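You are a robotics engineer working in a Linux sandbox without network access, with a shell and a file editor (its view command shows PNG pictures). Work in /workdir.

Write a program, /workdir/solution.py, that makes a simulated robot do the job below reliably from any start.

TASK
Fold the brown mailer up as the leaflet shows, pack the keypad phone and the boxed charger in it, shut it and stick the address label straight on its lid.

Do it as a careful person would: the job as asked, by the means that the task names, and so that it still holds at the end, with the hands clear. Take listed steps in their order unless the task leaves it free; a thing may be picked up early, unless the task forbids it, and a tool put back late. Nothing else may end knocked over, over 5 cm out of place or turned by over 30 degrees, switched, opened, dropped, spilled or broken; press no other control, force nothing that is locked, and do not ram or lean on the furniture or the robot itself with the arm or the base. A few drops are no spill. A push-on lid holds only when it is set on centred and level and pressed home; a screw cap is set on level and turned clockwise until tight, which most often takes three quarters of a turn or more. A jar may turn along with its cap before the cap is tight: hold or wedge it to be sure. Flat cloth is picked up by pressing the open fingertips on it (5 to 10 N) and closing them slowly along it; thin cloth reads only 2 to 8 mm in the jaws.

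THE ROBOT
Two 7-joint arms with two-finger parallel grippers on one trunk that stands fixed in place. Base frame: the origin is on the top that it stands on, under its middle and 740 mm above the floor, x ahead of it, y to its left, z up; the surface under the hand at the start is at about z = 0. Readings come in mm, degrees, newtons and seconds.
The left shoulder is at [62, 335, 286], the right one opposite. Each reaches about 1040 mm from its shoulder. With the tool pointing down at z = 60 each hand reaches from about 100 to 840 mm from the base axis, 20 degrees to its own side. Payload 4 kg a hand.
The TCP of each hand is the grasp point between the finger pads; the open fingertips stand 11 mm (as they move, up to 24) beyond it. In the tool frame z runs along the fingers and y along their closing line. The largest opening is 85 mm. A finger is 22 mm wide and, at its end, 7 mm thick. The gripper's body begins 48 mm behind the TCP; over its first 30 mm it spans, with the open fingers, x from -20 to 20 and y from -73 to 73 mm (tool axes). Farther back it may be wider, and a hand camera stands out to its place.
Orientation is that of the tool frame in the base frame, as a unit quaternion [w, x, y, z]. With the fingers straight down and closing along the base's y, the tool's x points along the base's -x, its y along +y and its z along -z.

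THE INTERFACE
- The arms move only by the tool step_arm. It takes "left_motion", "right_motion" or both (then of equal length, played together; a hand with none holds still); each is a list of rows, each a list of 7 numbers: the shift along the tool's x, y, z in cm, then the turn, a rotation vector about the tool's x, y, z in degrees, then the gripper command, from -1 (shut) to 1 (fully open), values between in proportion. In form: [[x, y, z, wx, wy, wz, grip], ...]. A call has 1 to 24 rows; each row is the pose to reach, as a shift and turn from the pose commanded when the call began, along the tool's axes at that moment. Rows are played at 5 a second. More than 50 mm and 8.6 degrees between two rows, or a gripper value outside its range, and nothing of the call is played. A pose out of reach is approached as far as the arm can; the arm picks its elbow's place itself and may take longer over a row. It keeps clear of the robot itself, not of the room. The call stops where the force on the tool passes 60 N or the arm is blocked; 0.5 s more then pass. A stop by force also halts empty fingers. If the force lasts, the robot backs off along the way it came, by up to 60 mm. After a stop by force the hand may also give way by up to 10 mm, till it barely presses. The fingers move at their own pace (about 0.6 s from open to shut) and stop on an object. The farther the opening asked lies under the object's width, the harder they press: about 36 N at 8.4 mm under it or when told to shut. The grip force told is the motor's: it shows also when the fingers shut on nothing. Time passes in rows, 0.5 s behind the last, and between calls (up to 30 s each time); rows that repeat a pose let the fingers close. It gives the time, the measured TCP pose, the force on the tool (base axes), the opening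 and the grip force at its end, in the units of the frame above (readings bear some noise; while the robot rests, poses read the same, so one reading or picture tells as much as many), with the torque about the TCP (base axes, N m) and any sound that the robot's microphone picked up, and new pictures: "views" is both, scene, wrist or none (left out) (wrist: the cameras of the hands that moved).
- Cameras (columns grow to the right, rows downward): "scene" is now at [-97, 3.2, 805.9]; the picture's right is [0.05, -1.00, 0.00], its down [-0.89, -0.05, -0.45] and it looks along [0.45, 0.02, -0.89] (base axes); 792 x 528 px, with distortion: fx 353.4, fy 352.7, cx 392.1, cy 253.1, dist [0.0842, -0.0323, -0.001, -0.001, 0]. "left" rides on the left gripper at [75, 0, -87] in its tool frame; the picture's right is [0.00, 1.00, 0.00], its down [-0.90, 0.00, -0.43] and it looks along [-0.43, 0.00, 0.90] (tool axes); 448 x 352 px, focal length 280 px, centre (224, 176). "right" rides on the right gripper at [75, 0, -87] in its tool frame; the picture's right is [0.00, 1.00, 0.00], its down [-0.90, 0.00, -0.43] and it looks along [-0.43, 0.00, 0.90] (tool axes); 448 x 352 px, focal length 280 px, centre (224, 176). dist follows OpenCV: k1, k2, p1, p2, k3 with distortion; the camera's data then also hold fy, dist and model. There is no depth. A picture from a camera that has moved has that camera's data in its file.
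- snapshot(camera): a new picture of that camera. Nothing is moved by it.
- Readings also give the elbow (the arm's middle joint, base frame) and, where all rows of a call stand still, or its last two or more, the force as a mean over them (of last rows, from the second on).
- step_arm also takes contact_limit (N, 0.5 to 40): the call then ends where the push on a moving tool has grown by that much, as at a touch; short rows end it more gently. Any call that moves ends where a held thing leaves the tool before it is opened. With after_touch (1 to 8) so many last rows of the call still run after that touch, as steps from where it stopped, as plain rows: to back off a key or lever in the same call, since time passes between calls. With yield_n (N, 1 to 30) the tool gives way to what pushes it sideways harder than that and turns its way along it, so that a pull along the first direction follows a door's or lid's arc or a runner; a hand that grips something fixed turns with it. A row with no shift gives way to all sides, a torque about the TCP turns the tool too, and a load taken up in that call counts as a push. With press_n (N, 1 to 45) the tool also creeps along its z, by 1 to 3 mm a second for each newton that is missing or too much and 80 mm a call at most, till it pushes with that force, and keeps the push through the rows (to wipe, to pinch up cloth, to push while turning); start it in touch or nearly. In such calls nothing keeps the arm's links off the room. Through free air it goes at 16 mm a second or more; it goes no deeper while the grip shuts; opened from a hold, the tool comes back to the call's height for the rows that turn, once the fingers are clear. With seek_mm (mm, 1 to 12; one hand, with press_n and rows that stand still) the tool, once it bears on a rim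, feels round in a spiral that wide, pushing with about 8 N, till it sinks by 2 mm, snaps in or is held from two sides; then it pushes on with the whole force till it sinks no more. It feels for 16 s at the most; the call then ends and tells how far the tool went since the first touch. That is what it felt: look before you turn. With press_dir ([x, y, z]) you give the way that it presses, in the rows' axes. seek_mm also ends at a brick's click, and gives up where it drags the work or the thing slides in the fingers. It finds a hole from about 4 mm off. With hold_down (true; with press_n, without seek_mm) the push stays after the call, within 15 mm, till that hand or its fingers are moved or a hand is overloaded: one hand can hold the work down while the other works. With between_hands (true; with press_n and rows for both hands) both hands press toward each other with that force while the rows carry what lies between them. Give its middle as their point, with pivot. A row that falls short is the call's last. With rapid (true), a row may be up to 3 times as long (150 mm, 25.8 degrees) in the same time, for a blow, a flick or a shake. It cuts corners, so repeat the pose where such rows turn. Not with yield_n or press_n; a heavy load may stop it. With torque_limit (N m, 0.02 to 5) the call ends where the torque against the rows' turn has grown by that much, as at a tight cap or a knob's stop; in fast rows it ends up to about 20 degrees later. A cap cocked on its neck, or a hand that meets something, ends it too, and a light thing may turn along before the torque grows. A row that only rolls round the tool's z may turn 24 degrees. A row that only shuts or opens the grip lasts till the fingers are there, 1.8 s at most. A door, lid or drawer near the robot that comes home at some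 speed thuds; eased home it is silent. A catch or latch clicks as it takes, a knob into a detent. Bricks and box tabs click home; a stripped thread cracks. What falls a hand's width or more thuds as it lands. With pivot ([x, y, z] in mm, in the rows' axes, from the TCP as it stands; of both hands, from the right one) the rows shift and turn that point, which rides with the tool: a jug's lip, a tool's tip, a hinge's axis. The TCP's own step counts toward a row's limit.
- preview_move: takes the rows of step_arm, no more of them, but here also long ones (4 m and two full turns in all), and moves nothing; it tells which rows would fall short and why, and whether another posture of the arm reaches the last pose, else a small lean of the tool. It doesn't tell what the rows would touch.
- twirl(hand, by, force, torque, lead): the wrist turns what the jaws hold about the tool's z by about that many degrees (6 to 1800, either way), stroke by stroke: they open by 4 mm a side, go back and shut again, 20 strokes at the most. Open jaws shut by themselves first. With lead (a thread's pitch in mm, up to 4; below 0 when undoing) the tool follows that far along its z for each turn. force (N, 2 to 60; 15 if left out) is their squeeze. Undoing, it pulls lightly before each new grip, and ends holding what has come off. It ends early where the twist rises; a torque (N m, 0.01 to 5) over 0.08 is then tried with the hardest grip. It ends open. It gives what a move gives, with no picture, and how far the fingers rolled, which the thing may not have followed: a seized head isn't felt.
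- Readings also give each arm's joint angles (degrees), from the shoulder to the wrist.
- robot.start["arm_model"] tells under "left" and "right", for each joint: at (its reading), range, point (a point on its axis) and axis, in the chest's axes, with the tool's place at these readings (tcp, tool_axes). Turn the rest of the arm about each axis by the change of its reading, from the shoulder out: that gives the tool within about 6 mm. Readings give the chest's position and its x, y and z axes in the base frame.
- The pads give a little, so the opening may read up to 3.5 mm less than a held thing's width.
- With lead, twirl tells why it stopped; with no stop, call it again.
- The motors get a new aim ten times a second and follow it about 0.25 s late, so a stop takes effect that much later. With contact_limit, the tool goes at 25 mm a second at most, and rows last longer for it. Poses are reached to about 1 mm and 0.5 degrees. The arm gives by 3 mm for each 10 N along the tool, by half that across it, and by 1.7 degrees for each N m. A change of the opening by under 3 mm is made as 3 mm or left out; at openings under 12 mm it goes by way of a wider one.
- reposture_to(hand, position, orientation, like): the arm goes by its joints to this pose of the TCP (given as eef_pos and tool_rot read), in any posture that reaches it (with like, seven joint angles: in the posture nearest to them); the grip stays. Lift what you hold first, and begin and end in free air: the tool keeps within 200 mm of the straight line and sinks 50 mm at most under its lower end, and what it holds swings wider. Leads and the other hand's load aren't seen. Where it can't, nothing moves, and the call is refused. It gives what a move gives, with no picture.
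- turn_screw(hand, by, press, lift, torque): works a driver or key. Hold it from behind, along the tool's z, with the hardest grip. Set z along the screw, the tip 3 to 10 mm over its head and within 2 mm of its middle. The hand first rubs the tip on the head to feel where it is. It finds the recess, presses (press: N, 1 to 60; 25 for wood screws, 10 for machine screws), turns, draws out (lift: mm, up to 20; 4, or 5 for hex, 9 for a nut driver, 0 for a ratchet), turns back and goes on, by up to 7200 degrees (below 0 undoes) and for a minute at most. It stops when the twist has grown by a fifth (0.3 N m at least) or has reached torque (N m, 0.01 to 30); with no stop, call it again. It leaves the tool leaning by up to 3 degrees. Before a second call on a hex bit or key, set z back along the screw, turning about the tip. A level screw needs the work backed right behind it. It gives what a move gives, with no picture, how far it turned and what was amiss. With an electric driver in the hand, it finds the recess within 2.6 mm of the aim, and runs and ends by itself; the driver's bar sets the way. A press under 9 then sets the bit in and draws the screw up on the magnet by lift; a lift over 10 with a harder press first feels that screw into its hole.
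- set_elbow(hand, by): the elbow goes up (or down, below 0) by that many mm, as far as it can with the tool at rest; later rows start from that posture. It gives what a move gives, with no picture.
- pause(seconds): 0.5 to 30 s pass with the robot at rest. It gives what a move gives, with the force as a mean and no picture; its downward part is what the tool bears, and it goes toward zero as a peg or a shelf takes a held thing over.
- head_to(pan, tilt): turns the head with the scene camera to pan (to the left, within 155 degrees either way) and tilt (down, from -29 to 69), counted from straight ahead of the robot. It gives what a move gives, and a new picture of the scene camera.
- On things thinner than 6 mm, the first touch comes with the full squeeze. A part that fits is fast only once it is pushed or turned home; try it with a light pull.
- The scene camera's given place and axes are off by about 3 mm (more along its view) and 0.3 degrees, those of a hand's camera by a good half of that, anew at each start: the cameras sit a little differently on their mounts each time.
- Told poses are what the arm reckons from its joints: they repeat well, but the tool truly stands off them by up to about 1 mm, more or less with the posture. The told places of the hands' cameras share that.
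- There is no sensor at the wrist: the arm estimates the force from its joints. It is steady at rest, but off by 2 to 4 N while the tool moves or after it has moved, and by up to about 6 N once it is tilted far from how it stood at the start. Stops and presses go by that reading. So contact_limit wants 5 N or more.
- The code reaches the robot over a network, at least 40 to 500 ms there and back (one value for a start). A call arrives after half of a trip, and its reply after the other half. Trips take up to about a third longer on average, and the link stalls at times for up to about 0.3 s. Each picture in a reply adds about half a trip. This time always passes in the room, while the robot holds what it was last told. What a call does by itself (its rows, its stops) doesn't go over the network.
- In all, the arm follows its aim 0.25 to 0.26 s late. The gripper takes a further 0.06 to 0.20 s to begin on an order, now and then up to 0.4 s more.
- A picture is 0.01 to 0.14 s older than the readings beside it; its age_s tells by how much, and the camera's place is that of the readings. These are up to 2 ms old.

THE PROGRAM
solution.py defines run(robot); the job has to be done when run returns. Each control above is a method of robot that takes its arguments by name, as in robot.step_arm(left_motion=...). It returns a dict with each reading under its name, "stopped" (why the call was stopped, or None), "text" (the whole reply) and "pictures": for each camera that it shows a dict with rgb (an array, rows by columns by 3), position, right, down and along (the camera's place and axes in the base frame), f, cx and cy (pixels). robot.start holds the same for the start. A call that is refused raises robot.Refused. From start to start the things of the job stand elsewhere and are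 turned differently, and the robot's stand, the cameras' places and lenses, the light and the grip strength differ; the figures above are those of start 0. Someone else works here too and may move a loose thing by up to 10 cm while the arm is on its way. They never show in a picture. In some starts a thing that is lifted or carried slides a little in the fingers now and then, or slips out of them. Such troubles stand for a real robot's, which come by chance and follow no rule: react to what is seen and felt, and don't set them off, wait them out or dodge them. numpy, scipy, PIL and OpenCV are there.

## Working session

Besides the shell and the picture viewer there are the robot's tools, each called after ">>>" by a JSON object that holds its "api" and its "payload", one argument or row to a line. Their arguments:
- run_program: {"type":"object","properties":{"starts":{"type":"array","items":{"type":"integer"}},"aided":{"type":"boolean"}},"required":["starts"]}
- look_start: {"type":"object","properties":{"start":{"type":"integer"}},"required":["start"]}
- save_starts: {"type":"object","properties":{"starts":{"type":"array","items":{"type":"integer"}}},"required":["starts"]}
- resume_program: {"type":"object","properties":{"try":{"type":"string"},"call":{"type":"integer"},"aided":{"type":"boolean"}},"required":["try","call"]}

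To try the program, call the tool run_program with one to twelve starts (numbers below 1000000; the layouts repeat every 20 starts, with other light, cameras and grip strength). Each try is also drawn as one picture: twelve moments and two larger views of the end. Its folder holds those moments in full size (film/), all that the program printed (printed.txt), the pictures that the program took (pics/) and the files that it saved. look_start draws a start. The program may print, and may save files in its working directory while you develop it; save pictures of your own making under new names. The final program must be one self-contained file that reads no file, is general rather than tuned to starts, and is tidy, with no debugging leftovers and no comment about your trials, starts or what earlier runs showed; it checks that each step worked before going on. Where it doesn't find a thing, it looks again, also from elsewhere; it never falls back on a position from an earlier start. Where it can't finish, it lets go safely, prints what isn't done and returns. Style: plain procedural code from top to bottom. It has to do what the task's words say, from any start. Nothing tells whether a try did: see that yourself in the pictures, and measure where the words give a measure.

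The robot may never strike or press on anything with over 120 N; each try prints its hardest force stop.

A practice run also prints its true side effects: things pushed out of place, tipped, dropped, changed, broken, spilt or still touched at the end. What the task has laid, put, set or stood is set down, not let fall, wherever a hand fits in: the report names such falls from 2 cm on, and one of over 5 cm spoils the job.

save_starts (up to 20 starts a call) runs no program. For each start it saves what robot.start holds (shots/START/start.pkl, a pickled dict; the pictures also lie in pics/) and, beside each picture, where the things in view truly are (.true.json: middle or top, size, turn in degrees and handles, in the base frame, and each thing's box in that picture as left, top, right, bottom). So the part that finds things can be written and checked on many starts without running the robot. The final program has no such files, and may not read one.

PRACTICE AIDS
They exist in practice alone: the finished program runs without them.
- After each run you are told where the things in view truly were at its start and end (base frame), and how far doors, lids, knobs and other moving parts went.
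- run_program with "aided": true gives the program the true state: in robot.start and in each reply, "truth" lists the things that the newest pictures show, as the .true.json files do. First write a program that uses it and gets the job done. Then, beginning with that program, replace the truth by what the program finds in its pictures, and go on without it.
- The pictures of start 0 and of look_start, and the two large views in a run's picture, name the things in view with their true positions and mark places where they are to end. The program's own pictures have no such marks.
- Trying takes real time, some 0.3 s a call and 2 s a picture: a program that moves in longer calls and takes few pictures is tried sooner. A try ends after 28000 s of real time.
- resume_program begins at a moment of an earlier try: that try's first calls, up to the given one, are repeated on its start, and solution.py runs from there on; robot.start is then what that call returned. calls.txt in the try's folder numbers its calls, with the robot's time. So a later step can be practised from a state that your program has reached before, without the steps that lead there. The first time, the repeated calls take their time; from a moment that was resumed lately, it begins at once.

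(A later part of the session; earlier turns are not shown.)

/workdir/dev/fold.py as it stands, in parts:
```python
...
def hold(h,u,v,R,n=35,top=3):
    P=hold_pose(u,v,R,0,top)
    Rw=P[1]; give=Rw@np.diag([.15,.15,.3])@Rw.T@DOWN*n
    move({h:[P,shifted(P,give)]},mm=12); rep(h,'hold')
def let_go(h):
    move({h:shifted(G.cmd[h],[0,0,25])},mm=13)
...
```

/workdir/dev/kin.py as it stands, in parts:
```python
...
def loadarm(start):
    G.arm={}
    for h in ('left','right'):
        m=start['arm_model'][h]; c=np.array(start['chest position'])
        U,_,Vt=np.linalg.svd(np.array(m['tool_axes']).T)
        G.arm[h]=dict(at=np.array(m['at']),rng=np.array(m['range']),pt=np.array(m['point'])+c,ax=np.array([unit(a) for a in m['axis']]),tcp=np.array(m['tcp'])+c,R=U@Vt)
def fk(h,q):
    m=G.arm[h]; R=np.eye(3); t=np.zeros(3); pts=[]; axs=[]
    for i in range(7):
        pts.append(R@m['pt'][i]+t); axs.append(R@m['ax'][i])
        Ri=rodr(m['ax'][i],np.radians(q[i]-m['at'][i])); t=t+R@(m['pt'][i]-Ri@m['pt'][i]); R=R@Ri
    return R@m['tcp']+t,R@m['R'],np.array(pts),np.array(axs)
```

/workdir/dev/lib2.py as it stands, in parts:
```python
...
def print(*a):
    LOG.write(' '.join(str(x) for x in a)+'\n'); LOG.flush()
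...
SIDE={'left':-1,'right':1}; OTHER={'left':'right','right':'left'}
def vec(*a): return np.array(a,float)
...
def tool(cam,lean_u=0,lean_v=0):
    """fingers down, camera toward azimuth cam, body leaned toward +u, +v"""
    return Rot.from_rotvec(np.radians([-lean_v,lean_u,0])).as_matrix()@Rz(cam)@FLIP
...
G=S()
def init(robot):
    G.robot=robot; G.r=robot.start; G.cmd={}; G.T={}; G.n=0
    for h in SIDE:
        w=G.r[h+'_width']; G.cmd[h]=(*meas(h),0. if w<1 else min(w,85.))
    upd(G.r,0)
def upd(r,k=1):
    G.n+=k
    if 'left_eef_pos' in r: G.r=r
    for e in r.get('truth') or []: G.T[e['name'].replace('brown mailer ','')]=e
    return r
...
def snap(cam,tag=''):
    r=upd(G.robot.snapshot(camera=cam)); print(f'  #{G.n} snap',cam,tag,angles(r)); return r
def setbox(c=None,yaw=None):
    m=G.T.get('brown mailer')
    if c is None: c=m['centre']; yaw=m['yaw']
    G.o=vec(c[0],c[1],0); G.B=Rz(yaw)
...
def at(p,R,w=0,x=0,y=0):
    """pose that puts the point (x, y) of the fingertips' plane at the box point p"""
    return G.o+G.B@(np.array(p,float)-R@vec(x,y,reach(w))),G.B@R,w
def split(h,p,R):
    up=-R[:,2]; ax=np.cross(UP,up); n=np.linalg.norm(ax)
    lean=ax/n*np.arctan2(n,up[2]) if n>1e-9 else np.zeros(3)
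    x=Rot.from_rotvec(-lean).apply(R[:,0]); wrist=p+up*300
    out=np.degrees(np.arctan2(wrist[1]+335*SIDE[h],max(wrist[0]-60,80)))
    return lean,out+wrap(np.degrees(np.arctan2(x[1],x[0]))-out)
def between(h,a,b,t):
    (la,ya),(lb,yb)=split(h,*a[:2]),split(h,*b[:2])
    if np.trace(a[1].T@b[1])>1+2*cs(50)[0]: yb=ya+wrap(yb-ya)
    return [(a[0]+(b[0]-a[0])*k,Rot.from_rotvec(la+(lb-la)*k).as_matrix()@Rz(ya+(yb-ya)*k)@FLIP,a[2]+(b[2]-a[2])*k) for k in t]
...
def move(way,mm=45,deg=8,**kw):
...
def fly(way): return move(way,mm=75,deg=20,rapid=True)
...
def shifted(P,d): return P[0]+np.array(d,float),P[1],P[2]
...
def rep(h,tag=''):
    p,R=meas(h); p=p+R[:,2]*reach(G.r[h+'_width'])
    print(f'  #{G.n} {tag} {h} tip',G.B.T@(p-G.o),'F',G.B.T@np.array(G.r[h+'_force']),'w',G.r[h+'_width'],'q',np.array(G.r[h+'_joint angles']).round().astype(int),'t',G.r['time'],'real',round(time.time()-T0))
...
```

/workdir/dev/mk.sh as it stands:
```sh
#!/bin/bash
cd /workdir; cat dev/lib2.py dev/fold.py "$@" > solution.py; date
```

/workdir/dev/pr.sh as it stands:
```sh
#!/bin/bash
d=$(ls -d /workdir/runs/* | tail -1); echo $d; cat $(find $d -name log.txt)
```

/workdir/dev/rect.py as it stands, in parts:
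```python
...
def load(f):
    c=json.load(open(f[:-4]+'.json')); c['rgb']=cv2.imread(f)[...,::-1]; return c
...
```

```bash
cd /workdir && cat dev/lib.py dev/fake.py dev/mont.py dev/rect.py
```

```text
import numpy as np, cv2
from scipy.spatial.transform import Rotation as Rot, Slerp
np.set_printoptions(precision=1,suppress=True,linewidth=200)
def q2R(q): return Rot.from_quat([q[1],q[2],q[3],q[0]]).as_matrix()
def R2q(R):
    q=Rot.from_matrix(R).as_quat(); return [float(q[3]),float(q[0]),float(q[1]),float(q[2])]
def unit(v): v=np.array(v,float); return v/np.linalg.norm(v)
def rot(axis,deg): return Rot.from_rotvec(unit(axis)*np.radians(deg)).as_matrix()
def Rz(d): return rot([0,0,1],d)
def frame(z,x):
    z=unit(z); x=np.array(x,float); x=unit(x-z*(x@z)); return np.array([x,np.cross(z,x),z]).T
class S: pass
G=S()
def init(robot):
    G.robot=robot; G.r=robot.start; G.cmd={}; G.grip={}; G.T={}
    for h in ('left','right'):
        sync(h); G.grip[h]=float(np.clip(G.r[h+'_width']/42.5-1,-1,1))
        if G.grip[h]<-0.95: G.grip[h]=-1.
    upd(G.r); loadarm(G.r if 'arm_model' in G.r else ARM0)
def upd(r):
    if 'left_eef_pos' in r: G.r=r
    t=r.get('truth')
    if t:
        for e in (t if isinstance(t,list) else t['things']): G.T[e['name'].replace('brown mailer ','')]=e
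def meas(h): return np.array(G.r[h+'_eef_pos'],float),q2R(G.r[h+'_tool_rot'])
def sync(h): G.cmd[h]=meas(h)
def angles(r):
    t=r.get('truth') or []
    t=t if isinstance(t,list) else t['things']
    ab=lambda n:''.join(w[0] for w in n.split()[2:]).upper() if len(n.split())>3 else n.split()[2]
    s=' '.join(f"{ab(e['name'])}={e['now']:.0f}" for e in sorted(t,key=lambda e:e['name']) if 'now' in e and abs(e['now'])>0.4)
    for e in t:
        if e['name']=='brown mailer': s+=f" | {e['centre']} {e['yaw']} t{e['tilt']}"
    return s
def snap(cam,tag=''):
    r=G.robot.snapshot(camera=cam); upd(r); print('  snap',cam,tag,angles(r)); return r
def setbox(c=None,yaw=None):
    m=G.T.get('brown mailer')
    if c is None: c=m['centre']; yaw=m['yaw']
    G.o=np.array([c[0],c[1],0.]); G.B=Rz(yaw)
def W(p,R): return G.o+G.B@np.array(p,float),G.B@R
def inbox(h):
    p,R=meas(h); return G.B.T@(p-G.o),G.B.T@R
def interp(a,b,n):
    sl=Slerp([0,1],Rot.from_matrix([a[1],b[1]]))
    return [(a[0]+(b[0]-a[0])*k/n,sl(k/n).as_matrix()) for k in range(1,n+1)]
def nrows(a,b,mm,deg=8):
    return max(1,int(np.ceil(max(np.linalg.norm(b[0]-a[0])/mm,np.degrees(Rot.from_matrix(a[1].T@b[1]).magnitude())/deg))))
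def play(paths,grips=None,**kw):
    grips=grips or {}
    n=max(len(p) for p in paths.values())
    for h in paths: paths[h]=paths[h]+[paths[h][-1]]*(n-len(paths[h]))
    for i in range(0,n,24):
        args={}
        for h,P in paths.items():
            p0,R0=G.cmd[h]; g=grips.get(h,G.grip[h]); G.grip[h]=g
            args[h+'_motion']=[[*map(float,R0.T@(p-p0)/10),*map(float,np.degrees(Rot.from_matrix(R0.T@R).as_rotvec())),float(g)] for p,R in P[i:i+24]]
        r=G.robot.step_arm(**args,**kw); upd(r)
        for h,P in paths.items():
            G.cmd[h]=P[i:i+24][-1]
            if r['stopped'] or 'press_n' in kw or h+' hand out of reach' in r['text']: sync(h)
        if r['stopped']:
            print('  STOP',r['stopped']); return r
        extra=[l for l in r['text'].split('\n') if not l.startswith(('time','left_','right_','chest','head','left joints','right joints'))]
        if extra and any(extra): print('  TXT',extra)
    return r
def move(left=None,right=None,mm=45,gl=None,gr=None,**kw):
    """left/right: list of world poses"""
    way={h:(w if isinstance(w,list) else [w]) for h,w in (('left',left),('right',right)) if w is not None}
    paths={h:[] for h in way}; cur={h:G.cmd[h] for h in way}
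    for k in range(max(len(w) for w in way.values())):
        nxt={h:w[min(k,len(w)-1)] for h,w in way.items()}
        n=max(nrows(cur[h],nxt[h],mm) for h in way)
        for h in way: paths[h]+=interp(cur[h],nxt[h],n)
        cur=nxt
    return play(paths,{h:g for h,g in (('left',gl),('right',gr)) if g is not None},**kw)
def mv(h,w,g=None,**kw): return move(**{h:w,'g'+h[0]:g},**kw)
def tiplen(g=-1): 
    w=(g+1)*42.5
    return float(np.interp(w,[0,20,40,60,85],[24,23.6,21.8,18.3,11]))
def tip(p,R,g=-1):
    """world TCP pose that puts the point between the fingertips' ends at box point p"""
    return W(np.array(p,float)-R[:,2]*tiplen(g),R)
import time
T0=time.time()
def rep(h,tag=''):
    p,R=inbox(h); print(f'  {tag} {h} tip',p+R[:,2]*tiplen(G.r[h+'_width']/42.5-1),'F',G.B.T@np.array(G.r[h+'_force']),'w',G.r[h+'_width'],"t",G.r["time"],"real",round(time.time()-T0))
CT=np.array([[0,1,0],[-0.902,0,-0.4318],[-0.4318,0,0.902]]).T
def campose(cam,target,down):
    a=unit(np.array(target,float)-np.array(cam,float)); d=np.array(down,float); d=unit(d-a*(d@a)); r=np.cross(d,a)
    R=np.array([r,d,a]).T@CT.T
    return np.array(cam,float)-R@np.array([75,0,-87.]),R
DOWN=np.array([0,0,-1.])
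LOG=open('log.txt','w')
def print(*a):
    LOG.write(' '.join(str(x) for x in a)+'\n'); LOG.flush()
def rodr(a,t):
    K=np.array([[0,-a[2],a[1]],[a[2],0,-a[0]],[-a[1],a[0],0]]); return np.eye(3)+np.sin(t)*K+(1-np.cos(t))*K@K
def loadarm(start):
    G.arm={}
    for h in ('left','right'):
        m=start['arm_model'][h]; c=np.array(start['chest position'])
        U,_,Vt=np.linalg.svd(np.array(m['tool_axes']).T)
        G.arm[h]=dict(at=np.array(m['at']),rng=np.array(m['range']),pt=np.array(m['point'])+c,ax=np.array([unit(a) for a in m['axis']]),tcp=np.array(m['tcp'])+c,R=U@Vt)
def fk(h,q):
    m=G.arm[h]; R=np.eye(3); t=np.zeros(3); pts=[]; axs=[]
    for i in range(7):
        pts.append(R@m['pt'][i]+t); axs.append(R@m['ax'][i])
        Ri=rodr(m['ax'][i],np.radians(q[i]-m['at'][i])); t=t+R@(m['pt'][i]-Ri@m['pt'][i]); R=R@Ri
    return R@m['tcp']+t,R@m['R'],np.array(pts),np.array(axs)
MARG=np.array([25,20,25,12,25,20,35.])
def ik1(h,pose,q,sw=0,it=40):
    m=G.arm[h]; q=np.array(q,float); lo,hi=m['rng'].T
    for k in range(it):
        p,R,pts,axs=fk(h,q)
        E=pose[1]@R.T; w=np.array([E[2,1]-E[1,2],E[0,2]-E[2,0],E[1,0]-E[0,1]])/2
        ang=np.degrees(np.arctan2(np.linalg.norm(w),(np.trace(E)-1)/2)); w=w/(np.linalg.norm(w)+1e-9)*ang
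        e=np.r_[pose[0]-p,w*3]; J=np.vstack([np.cross(axs,p-pts).T*np.pi/180,axs.T*3])
        over=np.maximum(0,lo+MARG-q)-np.maximum(0,q-hi+MARG)
        A=np.vstack([J,np.diag((over!=0)*0.05),np.eye(7)[2:3]*0.01]); b=np.r_[e,over*0.05,(sw-q[2])*0.01]
        dq=np.linalg.solve(A.T@A+1e-4*np.eye(7),A.T@b); s=np.abs(dq).max()
        q=np.clip(q+dq*min(1,25/(s+1e-9)),lo,hi)
        if s<0.1: break
    return q,np.abs(e).max(),b@b
def ik(h,pose,seed=None,sw=0):
    sg=1 if h=='left' else -1
    az=np.degrees(np.arctan2(pose[0][1]-335*sg,pose[0][0]-60))*-sg
    seeds=[seed] if seed is not None else [[az,25,0,95,0,60,q7] for q7 in (-110,0,110)]
    return min((ik1(h,pose,s,sw) for s in seeds),key=lambda s:s[2])[:2]
def go(h,pose,sw=0,seed=None):
    q,e=ik(h,pose,seed,sw)
    r=G.robot.reposture_to(hand=h,position=[float(x) for x in pose[0]],orientation=R2q(pose[1]),like=[float(x) for x in q]); upd(r)
    G.cmd[h]=pose
    if r['stopped']: print('  STOP go',r['stopped']); sync(h)
    if e>1 or np.abs(q-r[h+'_joint angles']).max()>10: print('  go',h,'want',q,'err',round(e,1),'got',r[h+'_joint angles'])
    return r
ARM0={'arm_model': {'left': {'at': [21.06, 18.55, 52.81, 100.87, -15.87, 68.34, -143.75], 'range': [[-175.0, 175.0], [-126.0, 126.0], [-175.0, 175.0], [2.0, 145.0], [-175.0, 175.0], [-117.0, 117.0], [-175.0, 175.0]], 'point': [[60.0, 330.0, -128.3], [61.9, 335.0, 0.0], [126.7, 316.9, 199.5], [192.3, 287.5, 397.3], [351.7, 396.8, 319.1], [431.3, 454.8, 280.1], [431.7, 454.7, 112.7]], 'axis': [[0.0, 0.0, -1.0], [0.3593, 0.9332, 0.0], [0.2969, -0.1143, 0.948], [-0.4877, 0.8354, 0.2535], [0.7502, 0.5495, -0.3677], [-0.5912, 0.8065, -0.0008], [0.0017, 0.0003, -1.0]], 'slides': [False, False, False, False, False, False, False], 'tcp': [431.9, 454.8, -29.4], 'tool_axes':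 [[-1.0, 0.0002, -0.0017], [0.0002, 1.0, 0.0003], [0.0017, 0.0003, -1.0]]}, 'right': {'at': [47.82, 24.44, -0.72, 82.07, 0.34, 73.42, 131.43], 'range': [[-175.0, 175.0], [-126.0, 126.0], [-175.0, 175.0], [2.0, 145.0], [-175.0, 175.0], [-117.0, 117.0], [-175.0, 175.0]], 'point': [[60.0, -330.0, -128.3], [64.0, -333.6, 0.0], [127.2, -273.4, 191.6], [180.8, -204.7, 383.1], [308.3, -50.6, 324.0], [375.4, 25.7, 293.9], [375.5, 25.9, 126.4]], 'axis': [[0.0, 0.0, 1.0], [-0.741, 0.6715, 0.0], [-0.2778, -0.3066, -0.9104], [-0.7487, 0.6629, 0.0052], [-0.6345, -0.7188, 0.2841], [-0.7498, 0.6616, -0.0005], [-0.0013, -0.0007, 1.0]], 'slides': [False, False, False, False, False, False, False], 'tcp': [375.6, 26.0, -15.6], 'tool_axes': [[-1.0, 0.0, -0.0013], [0.0, 1.0, 0.0007], [0.0013, 0.0007, -1.0]]}}, 'chest position': [-0.1, 0.1, 285.8]}
def at(p,R,off):
    """world TCP pose that puts tool point off at box point p"""
    return W(np.array(p,float)-R@np.array(off,float),R)
def hold(h,p,R,n=35,g=-1):
    z=R[:,2]; drop=abs(R[2,0])*11+abs(R[2,1])*7
    mv(h,[tip([p[0],p[1],max(70,p[2]+drop+30)],R,g),tip([p[0],p[1],p[2]+drop-1],R,g)])
    play({h:[G.cmd[h]]*4},press_n=n,hold_down=True,press_dir=[float(x) for x in R.T@DOWN]); rep(h,'hold')
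def cs(a): return np.cos(np.radians(a)),np.sin(np.radians(a))
def up(h,dz,**kw):
    p,R=G.cmd[h]; return mv(h,(p+[0,0,dz],R),**kw)
"""dry run: checks row limits and prints the duration"""
import pickle, json, sys, runpy, numpy as np, os
from scipy.spatial.transform import Rotation as Rot
os.chdir('/workdir/tmp')
s=int(sys.argv[1]) if len(sys.argv)>1 else 16
class R:
    def __init__(o):
        o.start=pickle.load(open(f'/workdir/shots/{s}/start.pkl','rb')); o.start['truth']=json.load(open(f'/workdir/shots/{s}/pics/000_scene.true.json'))['things']; o.t=0; o.n=0
    def step_arm(o,**k):
        for h in ('left','right'):
            m=k.get(h+'_motion')
            if m is None: continue
            a=np.array([[0]*7]+m); r=Rot.from_rotvec(np.radians(a[:,3:6])); f=3 if k.get('rapid') else 1
            assert np.linalg.norm(np.diff(a[:,:3],axis=0),axis=1).max()<5*f and np.degrees((r[:-1].inv()*r[1:]).magnitude()).max()<8.6*f and len(m)<=24
            n=len(m)
        o.t+=n*.2+.8; o.n+=1
        return dict(o.start,text='',time=round(o.t,1))
    def pause(o,seconds): o.t+=seconds+.3; return dict(o.start,text='',time=o.t)
    def snapshot(o,camera): o.t+=.4; return o.start
    def __getattr__(o,n): return lambda **k: dict(o.start,text='')
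r=R(); runpy.run_path('/workdir/solution.py')['run'](r); print('dry ok',r.n,'moves',round(r.t),'s')
import cv2, numpy as np, glob, sys
# usage: mont.py run pattern cols scale [start:stop:step]
run,pat,cols,sc=sys.argv[1],sys.argv[2],int(sys.argv[3]),float(sys.argv[4])
d=sorted(glob.glob('/workdir/runs/*'))[-1] if run=='last' else glob.glob(f'/workdir/runs/{run}*')[0]
f=sorted(glob.glob(f'{d}/{pat}'))
if len(sys.argv)>5 and sys.argv[5]!='-':
    a=sys.argv[5]
    f=[f[int(i)] for i in a.split(',')] if ':' not in a else f[slice(*[int(x) if x else None for x in a.split(':')])]
crop=[int(x) for x in sys.argv[6].split(',')] if len(sys.argv)>6 else None
ims=[]
for x in f:
    im=cv2.imread(x)
    if crop: im=im[crop[1]:crop[3],crop[0]:crop[2]]
    im=cv2.convertScaleAbs(im,alpha=min(2.2,200/max(1,np.percentile(im,95))))
    im=cv2.resize(im,None,fx=sc,fy=sc,interpolation=cv2.INTER_CUBIC if sc>1 else cv2.INTER_AREA)
    if ims and im.shape!=ims[0].shape: im=cv2.resize(im,ims[0].shape[1::-1])
    cv2.putText(im,x.split('/')[-1][:-4],(4,14),0,0.5,(0,255,255),1); ims.append(im)
while len(ims)%cols: ims.append(ims[0]*0)
cv2.imwrite('/workdir/tmp/a.png',np.vstack([np.hstack(ims[i:i+cols]) for i in range(0,len(ims),cols)]))
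print(d,len(f))
import cv2, numpy as np, json
def load(f):
    c=json.load(open(f[:-4]+'.json')); c['rgb']=cv2.imread(f)[...,::-1]; return c
def project(c,P):
    d=np.asarray(P,float)-np.array(c['position']); z=d@np.array(c['along']); x=d@np.array(c['right'])/z; y=d@np.array(c['down'])/z
    if 'dist' in c:
        k1,k2,p1,p2,k3=c['dist']; r=x*x+y*y; s=1+r*(k1+r*(k2+r*k3))
        x,y=x*s+2*p1*x*y+p2*(r+2*x*x),y*s+p1*(r+2*y*y)+2*p2*x*y
    return np.stack([c['cx']+c['f']*x,c['cy']+c.get('fy',c['f'])*y],-1)
```

View /workdir/start0/pics/000_scene.png

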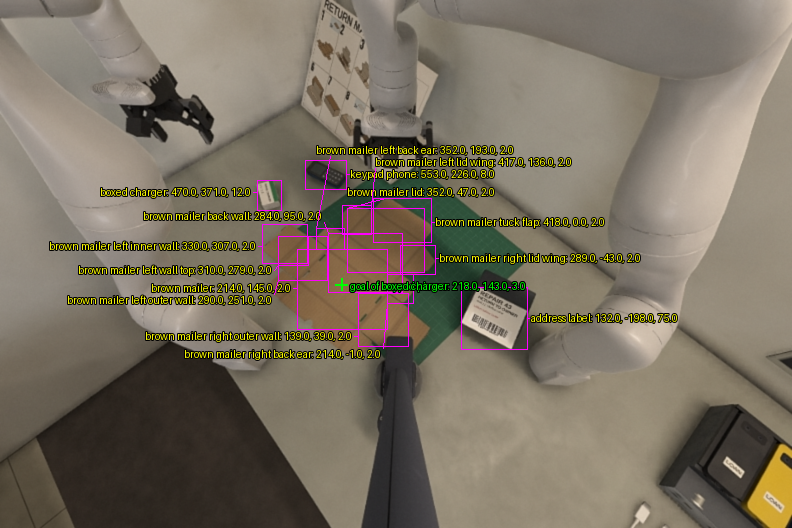

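```bash
cd /workdir && ls runs runs/014_start16 runs/014_start16/* | head -70; cat shots/0/pics/000_scene.true.json | python3 -c "
import json,sys
d=json.load(sys.stdin)
for k,v in d.items():
    if k!='things': print(k,v)
for t in d['things']: print(t)
"
```

```text
runs/014_start16/calls.txt
runs/014_start16/film.png
runs/014_start16/log.txt
runs/014_start16/printed.txt
runs/014_start16/solution.py

runs:
002_start1
003_start1
004_start4
005_start16
006_start16
007_start16
008_start16
009_start16
010_start16
011_start16
012_start16
013_start16
014_start16

runs/014_start16:
calls.txt
film
film.png
log.txt
pics
printed.txt
solution.py

runs/014_start16/film:
00_0s.png
01_6s.png
02_14s.png
03_20s.png
04_27s.png
05_35s.png
06_46s.png
07_51s.png
08_61s.png
09_66s.png
10_67s.png
11_67s.png

runs/014_start16/pics:
000_left.json
000_left.png
000_right.json
000_right.png
000_scene.json
000_scene.png
008_left.json
008_left.png
010_left.json
010_left.png
015_left.json
015_left.png
017_left.json
017_left.png
025_right.json
025_right.png
028_right.json
028_right.png
035_right.json
035_right.png
039_right.json
039_right.png
041_right.json
041_right.png
044_scene.json
time_s 0.0
{'name': 'brown mailer', 'centre': [214.0, 145.0, 2.0], 'size': [196.0, 108.0, 3.0], 'yaw': -125.0, 'tilt': 0, 'foot_top_z': [0.0, 3.0], 'box': [297, 249, 387, 329]}
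{'name': 'keypad phone', 'centre': [553.0, 226.0, 8.0], 'size': [112.0, 47.0, 16.0], 'yaw': -118.0, 'tilt': 0, 'foot_top_z': [0.0, 16.0], 'box': [305, 160, 346, 189]}
{'name': 'brown mailer inside', 'top': [218.0, 143.0, 3.0], 'size': [152.0, 81.0], 'yaw': -125.0}
{'name': 'boxed charger', 'centre': [470.0, 371.0, 12.0], 'size': [74.0, 44.0, 24.0], 'yaw': -157.0, 'tilt': 0, 'foot_top_z': [0.0, 24.0], 'box': [257, 180, 281, 210]}
{'name': 'address label', 'centre': [132.0, -198.0, 75.0], 'size': [110.0, 92.0, 0.0], 'yaw': -117.0, 'tilt': 0, 'foot_top_z': [74.0, 76.0], 'box': [461, 287, 527, 349]}
{'name': 'brown mailer lid', 'centre': [352.0, 47.0, 2.0], 'moves': 'turns', 'axis': [-0.58, -0.81, 0.0], 'pivot': [310.0, 77.0, 2.0], 'now': -0.0, 'shut_open': [90.0, 0.0], 'box': [347, 208, 424, 272]}
{'name': 'brown mailer tuck flap', 'centre': [418.0, 0.0, 2.0], 'handles': [[434.0, -11.0, 2.0]], 'moves': 'turns', 'axis': [-0.58, -0.81, 0.0], 'pivot': [395.0, 17.0, 2.0], 'now': -0.0, 'shut_open': [90.0, 0.0], 'box': [373, 198, 431, 242]}
{'name': 'brown mailer right lid wing', 'centre': [289.0, -43.0, 2.0], 'handles': [[284.0, -68.0, 2.0]], 'moves': 'turns', 'axis': [-0.81, 0.58, 0.0], 'pivot': [301.0, -23.0, 2.0], 'now': 0.0, 'shut_open': [90.0, 0.0], 'box': [400, 245, 435, 274]}
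{'name': 'brown mailer back wall', 'centre': [284.0, 95.0, 2.0], 'moves': 'turns', 'axis': [-0.58, -0.81, 0.0], 'pivot': [258.0, 114.0, 2.0], 'now': -0.0, 'shut_open': [90.0, 0.0], 'box': [328, 233, 402, 292]}
{'name': 'brown mailer left lid wing', 'centre': [417.0, 136.0, 2.0], 'handles': [[438.0, 149.0, 2.0]], 'moves': 'turns', 'axis': [0.81, -0.58, 0.0], 'pivot': [402.0, 119.0, 2.0], 'now': 0.0, 'shut_open': [90.0, 0.0], 'box': [342, 205, 371, 234]}
{'name': 'brown mailer left inner wall', 'centre': [330.0, 307.0, 2.0], 'handles': [[343.0, 326.0, 2.0]], 'moves': 'turns', 'axis': [0.81, -0.58, 0.0], 'pivot': [312.0, 282.0, 2.0], 'now': 0.0, 'shut_open': [90.0, 0.0], 'box': [262, 224, 307, 263]}
{'name': 'brown mailer right back ear', 'centre': [214.0, -1.0, 2.0], 'handles': [[200.0, -13.0, 2.0]], 'moves': 'turns', 'axis': [-0.81, 0.58, 0.0], 'pivot': [230.0, 18.0, 2.0], 'now': 0.0, 'shut_open': [90.0, 0.0], 'box': [387, 274, 413, 303]}
{'name': 'brown mailer left back ear', 'centre': [352.0, 193.0, 2.0], 'handles': [[359.0, 210.0, 2.0]], 'moves': 'turns', 'axis': [0.81, -0.58, 0.0], 'pivot': [340.0, 172.0, 2.0], 'now': 0.0, 'shut_open': [90.0, 0.0], 'box': [316, 228, 344, 249]}
{'name': 'brown mailer left wall top', 'centre': [310.0, 279.0, 2.0], 'moves': 'turns', 'axis': [0.81, -0.58, 0.0], 'pivot': [308.0, 276.0, 2.0], 'now': 0.0, 'shut_open': [90.0, 0.0], 'box': [278, 236, 308, 265]}
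{'name': 'brown mailer left outer wall', 'centre': [290.0, 251.0, 2.0], 'moves': 'turns', 'axis': [0.81, -0.58, 0.0], 'pivot': [271.0, 225.0, 2.0], 'now': -0.0, 'shut_open': [90.0, 0.0], 'box': [278, 236, 327, 280]}
{'name': 'brown mailer right outer wall', 'centre': [139.0, 39.0, 2.0], 'moves': 'turns', 'axis': [-0.81, 0.58, 0.0], 'pivot': [157.0, 65.0, 2.0], 'now': -0.0, 'shut_open': [90.0, 0.0], 'box': [358, 293, 408, 346]}
```

```bash
cd /workdir && cat runs/014_start16/log.txt | head -40; cat runs/014_start16/calls.txt | head -12; cat > tmp/ns.py <<'EOF'
import os; os.chdir('/workdir/tmp')
exec(open('/workdir/dev/lib2.py').read().replace("def print","def print_"))
exec(open('/workdir/dev/kin.py').read())
import pickle,json
st=pickle.load(open('/workdir/shots/16/start.pkl','rb'))
G.T={}; G.r=st; loadarm(st)
m=[t for t in json.load(open('/workdir/shots/16/pics/000_scene.true.json'))['things'] if t['name']=='brown mailer'][0]
setbox(m['centre'],m['yaw']); print(m)
def track(h,q,goal,Wt=np.ones(7),k=0,rest=None):
    q=np.array(q,float); a=(*fk(h,q)[:2],0)
    for P in between(h,a,goal,np.linspace(0,1,100)):
        for it in range(2):
            p,R,pts,axs=fk(h,q)
            e=np.r_[(P[0]-p)/1000,Rot.from_matrix(P[1]@R.T).as_rotvec()]
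            J=np.vstack([np.cross(axs,p-pts).T/1000,axs.T]); Wi=np.diag(1/Wt)
            Ji=Wi@J.T@np.linalg.inv(J@Wi@J.T+1e-8*np.eye(6))
            q+=np.degrees(Ji@e)
            if k: q+=(np.eye(7)-Ji@J)@(rest-q)*k
    return q
for h,goal,obs in (('left',at([-150,-60,200],tool(-90)),[70,14,56,113,-13,60,-176]),('right',at([200,50,220],tool(90)),[81,40,95,105,-41,82,10])):
    q=st[h+'_joint angles']; print(h,q,obs)
    print(track(h,q,goal))
    print(track(h,q,goal,np.array([10,10,10,1,1,1,1.])))
    print(track(h,q,goal,np.array([4,4,2,2,1,1,.3])))
EOF
python3 tmp/ns.py
```

```text
  #1  left tip [-150.7  -60.   200.1] F [0.6 0.  0.4] w 0.0 q [  70   14   56  113  -13   60 -176] t 3.2 real 5
  #1  right tip [199.9  49.8 220.2] F [-0.4 -0.8  0.5] w 0.0 q [ 81  40  95 105 -41  82  10] t 3.2 real 5
  #2 TXT ["left hand out of reach, approached as far as the arm can: row 5 (row 5: the arm would meet the robot's body; short by 13.0 mm and 0.0 degrees)"]
  #3 hold right tip [ 85.8  22.3 123.3] F [ 0.1 -0.6  0.2] w 0.0 q [ 74  40  76 123 -75  67  31] t 7.3 real 14
  #4 preload left tip [  71.3 -117.6    0.4] F [ 0.5 -3.8  6. ] w 0.0 q [ 100   58   68  117  -67   58 -164] t 10.1 real 20
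  #5 peeled left tip [ 72.7 -99.   39.4] F [0.5 0.  0.5] w 0.0 q [ 100   55   72  113  -62   63 -168] t 13.9 real 27
  #6 snap left   | [411.0, 32.0, 2.0] -101.0 t0
  #8 snap left free  | [411.0, 32.0, 2.0] -101.0 t0
  #9 over left tip [ 19.9 -20.4  39.9] F [ 0.7 -1.1  0.4] w 0.0 q [  84   65   83  113  -77   81 -141] t 20.4 real 41
  #11 snap left   | [411.0, 32.0, 2.0] -101.0 t0
  #11  right tip [ 85.6  22.4 123.3] F [-0.1 -0.2  0. ] w 0.0 q [ 74  40  76 123 -75  67  30] t 27.2 real 53
  #13 snap left free  | [411.0, 32.0, 2.0] -101.0 t0
CALL 14
  #15 TXT ['right hand out of reach, approached as far as the arm can: row 7 (row 7: joint 4 at its end (1 is at the shoulder); short by 43.0 mm and 4.0 degrees)']
  #16 hold left tip [ -8.3  -0.2 125.6] F [1.  0.2 0.3] w 0.0 q [  69   52   81  111  -74   89 -132] t 36.4 real 72
  #17 TXT ['the left forearm leant on something, up to 170 N', 'hardest press of base, trunk or arm so far: 162 N', 'stops so far: 1, the hardest at 67 N', 'stopped in row 5 (right hand): the force on the tool passed its limit at 67 N (the readings are from after the stop); the commanded pose is now the measured one']
  #17 preload right tip [-59.4 263.1 304.8] F [-22.4 -13.4  12.5] w 0.0 q [ 53  54  75  41 -58  87 -10] t 38.5 real 76
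  #18 TXT ['the left forearm leant on something, up to 13 N', 'hardest press of base, trunk or arm so far: 162 N', 'stops so far: 2, the hardest at 67 N', 'stopped in row 4 (right hand): the force on the tool passed its limit at 60 N (the readings are from after the stop); the commanded pose is now the measured one']
  #18 peeled right tip [ -2.7 266.5 192.5] F [-0.4 -1.5 -0.1] w 0.0 q [ 49  61  72  47 -59  89 -11] t 40.0 real 78
  #19 snap right   | [411.0, 32.0, 2.0] -101.0 t0
  #21 TXT ['hardest press of base, trunk or arm so far: 162 N', 'stops so far: 2, the hardest at 67 N']
  #22 snap right free  | [411.0, 32.0, 2.0] -101.0 t0
  #23 TXT ['hardest press of base, trunk or arm so far: 162 N', 'stops so far: 2, the hardest at 67 N']
  #24 TXT ['hardest press of base, trunk or arm so far: 162 N', 'stops so far: 2, the hardest at 67 N']
  #25 TXT ['hardest press of base, trunk or arm so far: 162 N', 'stops so far: 2, the hardest at 67 N']
  #25 hold left tip [-121.6  -19.2  140.4] F [ 1.3 -0.9  1. ] w 0.0 q [  39   46   68  115  -67   94 -107] t 49.0 real 95
  #26 TXT ['right hand out of reach, approached as far as the arm can: row 2 (row 2: joint 4 at its end (1 is at the shoulder); short by 6.0 mm and 0.0 degrees)', 'hardest press of base, trunk or arm so far: 162 N', 'stops so far: 3, the hardest at 67 N', 'stopped in row 2 (right hand): the arm was blocked (hand on something outside); the commanded pose is now the measured one']
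  #26 up right tip [-14.  252.5 181.5] F [ 41.2 -19.2 -11.8] w 0.0 q [ 45  64  69  34 -56  97 -18] t 50.6 real 98
  #27 snap right   | [411.0, 32.0, 2.0] -101.0 t0
  #28 TXT ['hardest press of base, trunk or arm so far: 162 N', 'stops so far: 3, the hardest at 67 N']
  #28 over right tip [-25.6 -39.5  82.4] F [-0.5 -1.   0. ] w 0.0 q [ 85  59  73  89 -58  80 -15] t 54.2 real 104
  #30 snap right   | [411.0, 32.0, 2.0] -101.0 t0
  #30  left tip [-122.   -19.2  140. ] F [ 0.4 -0.1  0.5] w 0.0 q [  39   46   68  115  -67   94 -107] t 61.0 real 114
  #31 TXT ['hardest press of base, trunk or arm so far: 162 N', 'stops so far: 3, the hardest at 67 N']
  #32 snap right free  | [411.0, 32.0, 2.0] -101.0 t0
  #33 TXT ['hardest press of base, trunk or arm so far: 162 N', 'stops so far: 3, the hardest at 67 N']
  #34 snap scene   | [411.0, 32.0, 2.0] -101.0 t0
CALL 34
1 3.2 s step_arm
2 5.9 s step_arm
3 7.3 s step_arm
4 10.1 s step_arm
5 13.9 s step_arm
6 14.2 s snapshot
7 15.8 s step_arm
8 16.1 s snapshot
9 20.4 s step_arm
10 27.2 s pause
11 27.5 s snapshot
12 29.1 s step_arm
{'name': 'brown mailer', 'centre': [400.0, 33.0, 2.0], 'size': [196.0, 108.0, 3.0], 'yaw': -102.0, 'tilt': 0, 'foot_top_z': [0.0, 3.0], 'box': [414, 179, 495, 242]}
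left [26.7, 17.4, 57.5, 85.9, -14.7, 84.6, -149.1] [70, 14, 56, 113, -13, 60, -176]
[  61.7   12.1   45.7  112.9  -10.1   58.9 -179.4]
[  55.8   11.2   38.3  112.8   -8.1   58.6 -181.8]
[  48.7   10.6   29.6  112.6   -6.1   58.3 -184.3]
right [19.1, 22.4, -20.2, 74.1, 7.6, 84.8, 141.4] [81, 40, 95, 105, -41, 82, 10]
[ 36.   13.7  14.8 103.3  -3.9  63.4 -31.9]
[ 14.4  14.4 -12.1 102.6   3.3  63.4 -39.7]
[ 15.8  14.3 -10.3 102.6   2.8  63.4 -39.1]
```

```bash
cd /workdir && cat > dev/e5.py <<'EOF'
def W(x,y,z,cam,w=0): return vec(x,y,z),tool(cam),w
def q(h,tag): print(f'#{G.n}',tag,h,np.array(G.r[h+'_joint angles']).round().astype(int),'elbow',G.r[h+'_elbow'],'t',G.r['time'])
def elbow(h,by):
    r=upd(G.robot.set_elbow(hand=h,by=by)); q(h,'elbow%d'%by); print(r['text'].split('\n')[-2:])
def run(robot):
    init(robot); setbox()
    for h in SIDE: q(h,'start')
    move({'left':W(450,330,250,-140),'right':W(400,-200,250,180)})
    for h in SIDE: q(h,'slow')
    elbow('left',100); elbow('right',100)
    move({'right':W(400,-200,250,0)},deg=23); q('right','pure roll')
    fly({'right':W(300,-100,100,0)}); q('right','fly')
    fly({'right':W(600,-100,250,0)}); q('right','fly')
    fly({'right':W(300,-100,150,90)}); q('right','fly+roll')
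    fly({'right':W(300,-100,150,180)}); q('right','fly roll')
    move({'right':W(300,50,60,180)}); q('right','slow')
    move({'right':(vec(300,-100,100),tool(180,0,-35),0)}); q('right','lean out')
    move({'right':(vec(300,-100,100),tool(180,-35,0),0)}); q('right','lean front')
    move({'right':(vec(300,-100,100),tool(180,35,0),0)}); q('right','lean back')
    move({'right':W(300,-100,100,180)}); q('right','upright')
    elbow('right',100)
    K=tool(-90)
    move({'right':at([0,0,30],K)}); snap('right')
    hold('right',0,0,K,20)
    move({'right':shifted(G.cmd['right'],[0,-20,0])},mm=5); rep('right','drag')
    move({'right':shifted(G.cmd['right'],[0,-20,0])},mm=5); rep('right','drag'); snap('right')
    let_go('right'); snap('right')
EOF
dev/mk.sh dev/e5.py
```

```text
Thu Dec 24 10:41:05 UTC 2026
```

>>> {"api": "run_program", "payload": {
  "starts": [16],
  "aided": true
}}

```text
start 16: the program ran to its end; ended at 37 s after 22 calls; force stops 0; side effects: none; picture: runs/015_start16/film.png
truly, at the start (base frame, mm): brown mailer middle [400.0, 33.0, 2.0], turned -102.0 degrees; keypad phone middle [161.0, 197.0, 8.0], turned -154.0 degrees; brown mailer inside top [404.0, 32.0, 3.0], turned -102.0 degrees; boxed charger middle [180.0, 412.0, 12.0], turned -1.0 degrees; address label middle [179.0, -230.0, 75.0], turned -118.0 degrees; leaflet middle [639.0, 406.0, 133.0], turned -89.0 degrees; brown mailer right back ear middle [457.0, -101.0, 2.0], turned to 0.0 degrees (shut 90.0, open 0.0); brown mailer right outer wall middle [372.0, -94.0, 2.0], turned to -0.0 degrees (shut 90.0, open 0.0); brown mailer right lid wing middle [542.0, -111.0, 2.0], turned to 0.0 degrees (shut 90.0, open 0.0); brown mailer right wall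 top middle [365.0, -128.0, 2.0], turned to 0.0 degrees (shut 90.0, open 0.0); brown mailer back wall middle [484.0, 15.0, 2.0], turned to -0.0 degrees (shut 90.0, open 0.0); brown mailer right inner wall middle [358.0, -162.0, 2.0], turned to 0.0 degrees (shut 90.0, open 0.0); brown mailer lid middle [566.0, -3.0, 2.0], turned to -0.0 degrees (shut 90.0, open 0.0); brown mailer right front ear middle [293.0, -65.0, 2.0], turned to -0.0 degrees (shut 90.0, open 0.0); brown mailer front wall middle [317.0, 51.0, 2.0], turned to 0.0 degrees (shut 90.0, open 0.0); brown mailer tuck flap middle [644.0, -21.0, 2.0], turned to -0.0 degrees (shut 90.0, open 0.0)
truly, at the end (base frame, mm): brown mailer middle [402.0, 15.0, 2.0], turned -102.0 degrees; keypad phone middle [161.0, 197.0, 8.0], turned -154.0 degrees; brown mailer inside top [405.0, 14.0, 3.0], turned -102.0 degrees; boxed charger middle [180.0, 412.0, 12.0], turned -1.0 degrees; address label middle [179.0, -230.0, 75.0], turned -118.0 degrees; brown mailer back wall middle [485.0, -3.0, 2.0], turned to 0.0 degrees (shut 90.0, open 0.0); brown mailer front wall middle [318.0, 33.0, 2.0], turned to 0.1 degrees (shut 90.0, open 0.0); brown mailer right outer wall middle [375.0, -112.0, 2.0], turned to 0.0 degrees (shut 90.0, open 0.0); brown mailer right back ear middle [459.0, -119.0, 2.0], turned to 0.0 degrees (shut 90.0, open 0.0); brown mailer right front ear middle [295.0, -84.0, 2.0], turned to 0.0 degrees (shut 90.0, open 0.0); brown mailer right wall top middle [367.0, -146.0, 2.0], turned to -0.0 degrees (shut 90.0, open 0.0); brown mailer left outer wall middle [429.0, 142.0, 2.0], turned to 0.0 degrees (shut 90.0, open 0.0); brown mailer left back ear middle [508.0, 114.0, 2.0], turned to 0.0 degrees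 (shut 90.0, open 0.0); brown mailer left front ear middle [344.0, 149.0, 2.0], turned to 0.0 degrees (shut 90.0, open 0.0); brown mailer lid middle [567.0, -20.0, 2.0], turned to -0.0 degrees (shut 90.0, open 0.0); brown mailer right inner wall middle [360.0, -180.0, 2.0], turned to -0.0 degrees (shut 90.0, open 0.0)
truly, parts that move: brown mailer right back ear turns from 90 (shut) to 0 (open) degrees: 0 at the start, 0 to 0 on the way, 0 at the end; brown mailer right outer wall turns from 90 (shut) to 0 (open) degrees: -0 at the start, -0 to -0 on the way, 0 at the end; brown mailer right lid wing turns from 90 (shut) to 0 (open) degrees: 0 at the start, 0 to 0 on the way, 0 at the end; brown mailer right wall top turns from 90 (shut) to 0 (open) degrees: 0 at the start, 0 to 0 on the way, -0 at the end; brown mailer back wall turns from 90 (shut) to 0 (open) degrees: -0 at the start, -0 to -0 on the way, 0 at the end; brown mailer right inner wall turns from 90 (shut) to 0 (open) degrees: 0 at the start, 0 to 0 on the way, -0 at the end; brown mailer lid turns from 90 (shut) to 0 (open) degrees: -0 at the start, -0 to -0 on the way, -0 at the end; brown mailer right front ear turns from 90 (shut) to 0 (open) degrees: -0 at the start, -0 to -0 on the way, 0 at the end
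```

```bash
cd /workdir; dev/pr.sh
```

```text
/workdir/runs/015_start16
#0 start left [  27   17   58   86  -15   85 -149] elbow [181.1, 278.1, 685.9] t 0.0
#0 start right [ 19  22 -20  74   8  85 141] elbow [211.1, -284.0, 676.2] t 0.0
#1 slow left [  55   39   92  102  -40   82 -176] elbow [224.9, 113.9, 607.1] t 2.0
#1 slow right [  5  12 -18 104   4  64 155] elbow [148.2, -327.9, 696.9] t 2.0
#2 elbow100 left [  55   39   92  102  -39   82 -176] elbow [226.1, 114.9, 608.0] t 3.0
['chest axes: [[1.0, 0.0, 0.0], [0.0, 1.0, 0.0], [0.0, 0.0, 1.0]]', 'head pan, tilt: [21.2, 66.7]']
#3 elbow100 right [  6  12 -18 104   4  64 154] elbow [148.9, -326.9, 697.1] t 4.2
['chest axes: [[1.0, 0.0, 0.0], [0.0, 1.0, 0.0], [0.0, 0.0, 1.0]]', 'head pan, tilt: [21.2, 66.7]']
#4 pure roll right [ 80  42 101 107 -42  85  29] elbow [125.1, -48.0, 591.8] t 7.4
#5 fly right [ 97  57  92 126 -62  72  25] elbow [27.1, 26.1, 508.1] t 9.0
#6 fly right [ 51  57  82  59 -58 100   8] elbow [293.0, -59.1, 507.9] t 11.0
#7 fly+roll right [ 75  18  40 122 -17  44  66] elbow [101.0, -199.9, 684.2] t 13.0
#8 fly roll right [ 20  19 -30 120  14  44 122] elbow [189.1, -289.1, 684.1] t 14.9
#9 slow right [ 42  40 -23 104  23  40 101] elbow [263.8, -151.9, 608.1] t 17.3
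#10 lean out right [-28  41 -56 142  34   1 129] elbow [299.1, -463.0, 605.9] t 20.1
  #11 TXT ['right hand out of reach, approached as far as the arm can: row 2 (row 2: joint 4 at its end (1 is at the shoulder); short by 1.0 mm and 4.0 degrees)']
#11 lean front right [-10  28 -44 145  13  -6 140] elbow [251.7, -371.1, 657.9] t 21.9
#12 lean back right [  6  48 -37  99   6  69 137] elbow [371.0, -304.1, 567.9] t 24.2
#13 upright right [ 21  26 -29 124  22  36 114] elbow [233.0, -270.0, 664.9] t 26.0
#14 elbow100 right [ 30  24 -18 124  13  34 124] elbow [211.1, -250.9, 670.1] t 27.5
['chest axes: [[1.0, 0.0, 0.0], [0.0, 1.0, 0.0], [0.0, 0.0, 1.0]]', 'head pan, tilt: [21.2, 66.7]']
  #16 snap right   | [400.0, 33.0, 2.0] -102.0 t0
  #17 hold right tip [-0.2  0.5  2.7] F [ 3.2 -2.8 12. ] w 0.0 q [ 40  46 -10  95  12  40 112] t 31.2 real 43
  #18 drag right tip [14.1  4.5  2.9] F [-4.4 -2.7  9.5] w 0.0 q [ 38  45 -11  98  12  37 113] t 32.8 real 48
  #19 drag right tip [34.1  8.6  2.9] F [-3.  -3.3 10.4] w 0.0 q [ 37  44 -10 101  11  35 115] t 34.4 real 52
  #20 snap right   | [402.0, 16.0, 2.0] -102.0 t0
  #22 snap right   | [402.0, 15.0, 2.0] -102.0 t0
```

```bash
cd /workdir
cat > dev/lay.py <<'EOF'
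import json,glob,numpy as np,cv2
half=[(0,-117),(95,-117),(120,-113),(144,-98),(144,-56),(168,-56),(229,-49),(229,49),(168,56),(144,56),(144,98),(120,113),(90,117),(117,129),(141,163),(141,196),(87,215),(83,270),(70,279),(0,279)]
OUT=np.array(half+[(-u,v) for u,v in half[::-1]],float)
def R2(a): c,s=np.cos(np.radians(a)),np.sin(np.radians(a)); return np.array([[c,-s],[s,c]])
def truth(s):
    T={}
    for f in glob.glob(f'/workdir/shots/{s}/pics/*.true.json'):
        for t in json.load(open(f))['things']: T[t['name']]=t
    return T
def rect(c,a,l,w): return np.array(c[:2])+np.array([[-l,-w],[l,-w],[l,w],[-l,w]])/2@R2(a).T
if __name__=='__main__':
    ims=[]
    for s in range(20):
        T=truth(s); im=np.full((260,380,3),255,np.uint8)
        px=lambda P:np.int32(np.c_[190-P[:,1]*.29,240-P[:,0]*.29])
        for g in range(-600,801,200):
            cv2.polylines(im,[px(np.array([[g,-700],[g,700.]]))],0,(225,)*3); cv2.polylines(im,[px(np.array([[-100,g],[800.,g]]))],0,(225,)*3)
        m=T['brown mailer']; cv2.fillPoly(im,[px(m['centre'][:2]+OUT@R2(m['yaw']).T)],(120,170,210)); cv2.polylines(im,[px(rect(m['centre'],m['yaw'],196,108))],1,(0,0,0))
        for n,col in (('keypad phone',(120,0,0)),('boxed charger',(0,160,0)),('address label',(0,0,200)),('leaflet',(150,150,150))):
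            if n in T:
                t=T[n]; cv2.fillPoly(im,[px(rect(t['centre'],t['yaw'],*t['size'][:2]))],col)
                if n=='address label': cv2.polylines(im,[px(rect(np.array(t['centre'][:2])+R2(t['yaw'])@[0,37],t['yaw'],120,118))],1,(0,0,0))
        for y in (-330,330): cv2.circle(im,tuple(px(np.array([[60,y*1.]]))[0]),14,(80,80,80),-1)
        cv2.circle(im,(190,240),8,(80,80,80),-1)
        cv2.putText(im,f"{s} {m['yaw']:.0f}",(4,16),0,.55,(0,0,0),1); cv2.rectangle(im,(0,0),(379,259),(0,0,0)); ims.append(im)
    cv2.imwrite('/workdir/tmp/a.png',np.vstack([np.hstack(ims[i:i+4]) for i in range(0,20,4)]))
EOF
python3 dev/lay.py
```

```text
(no output)
```

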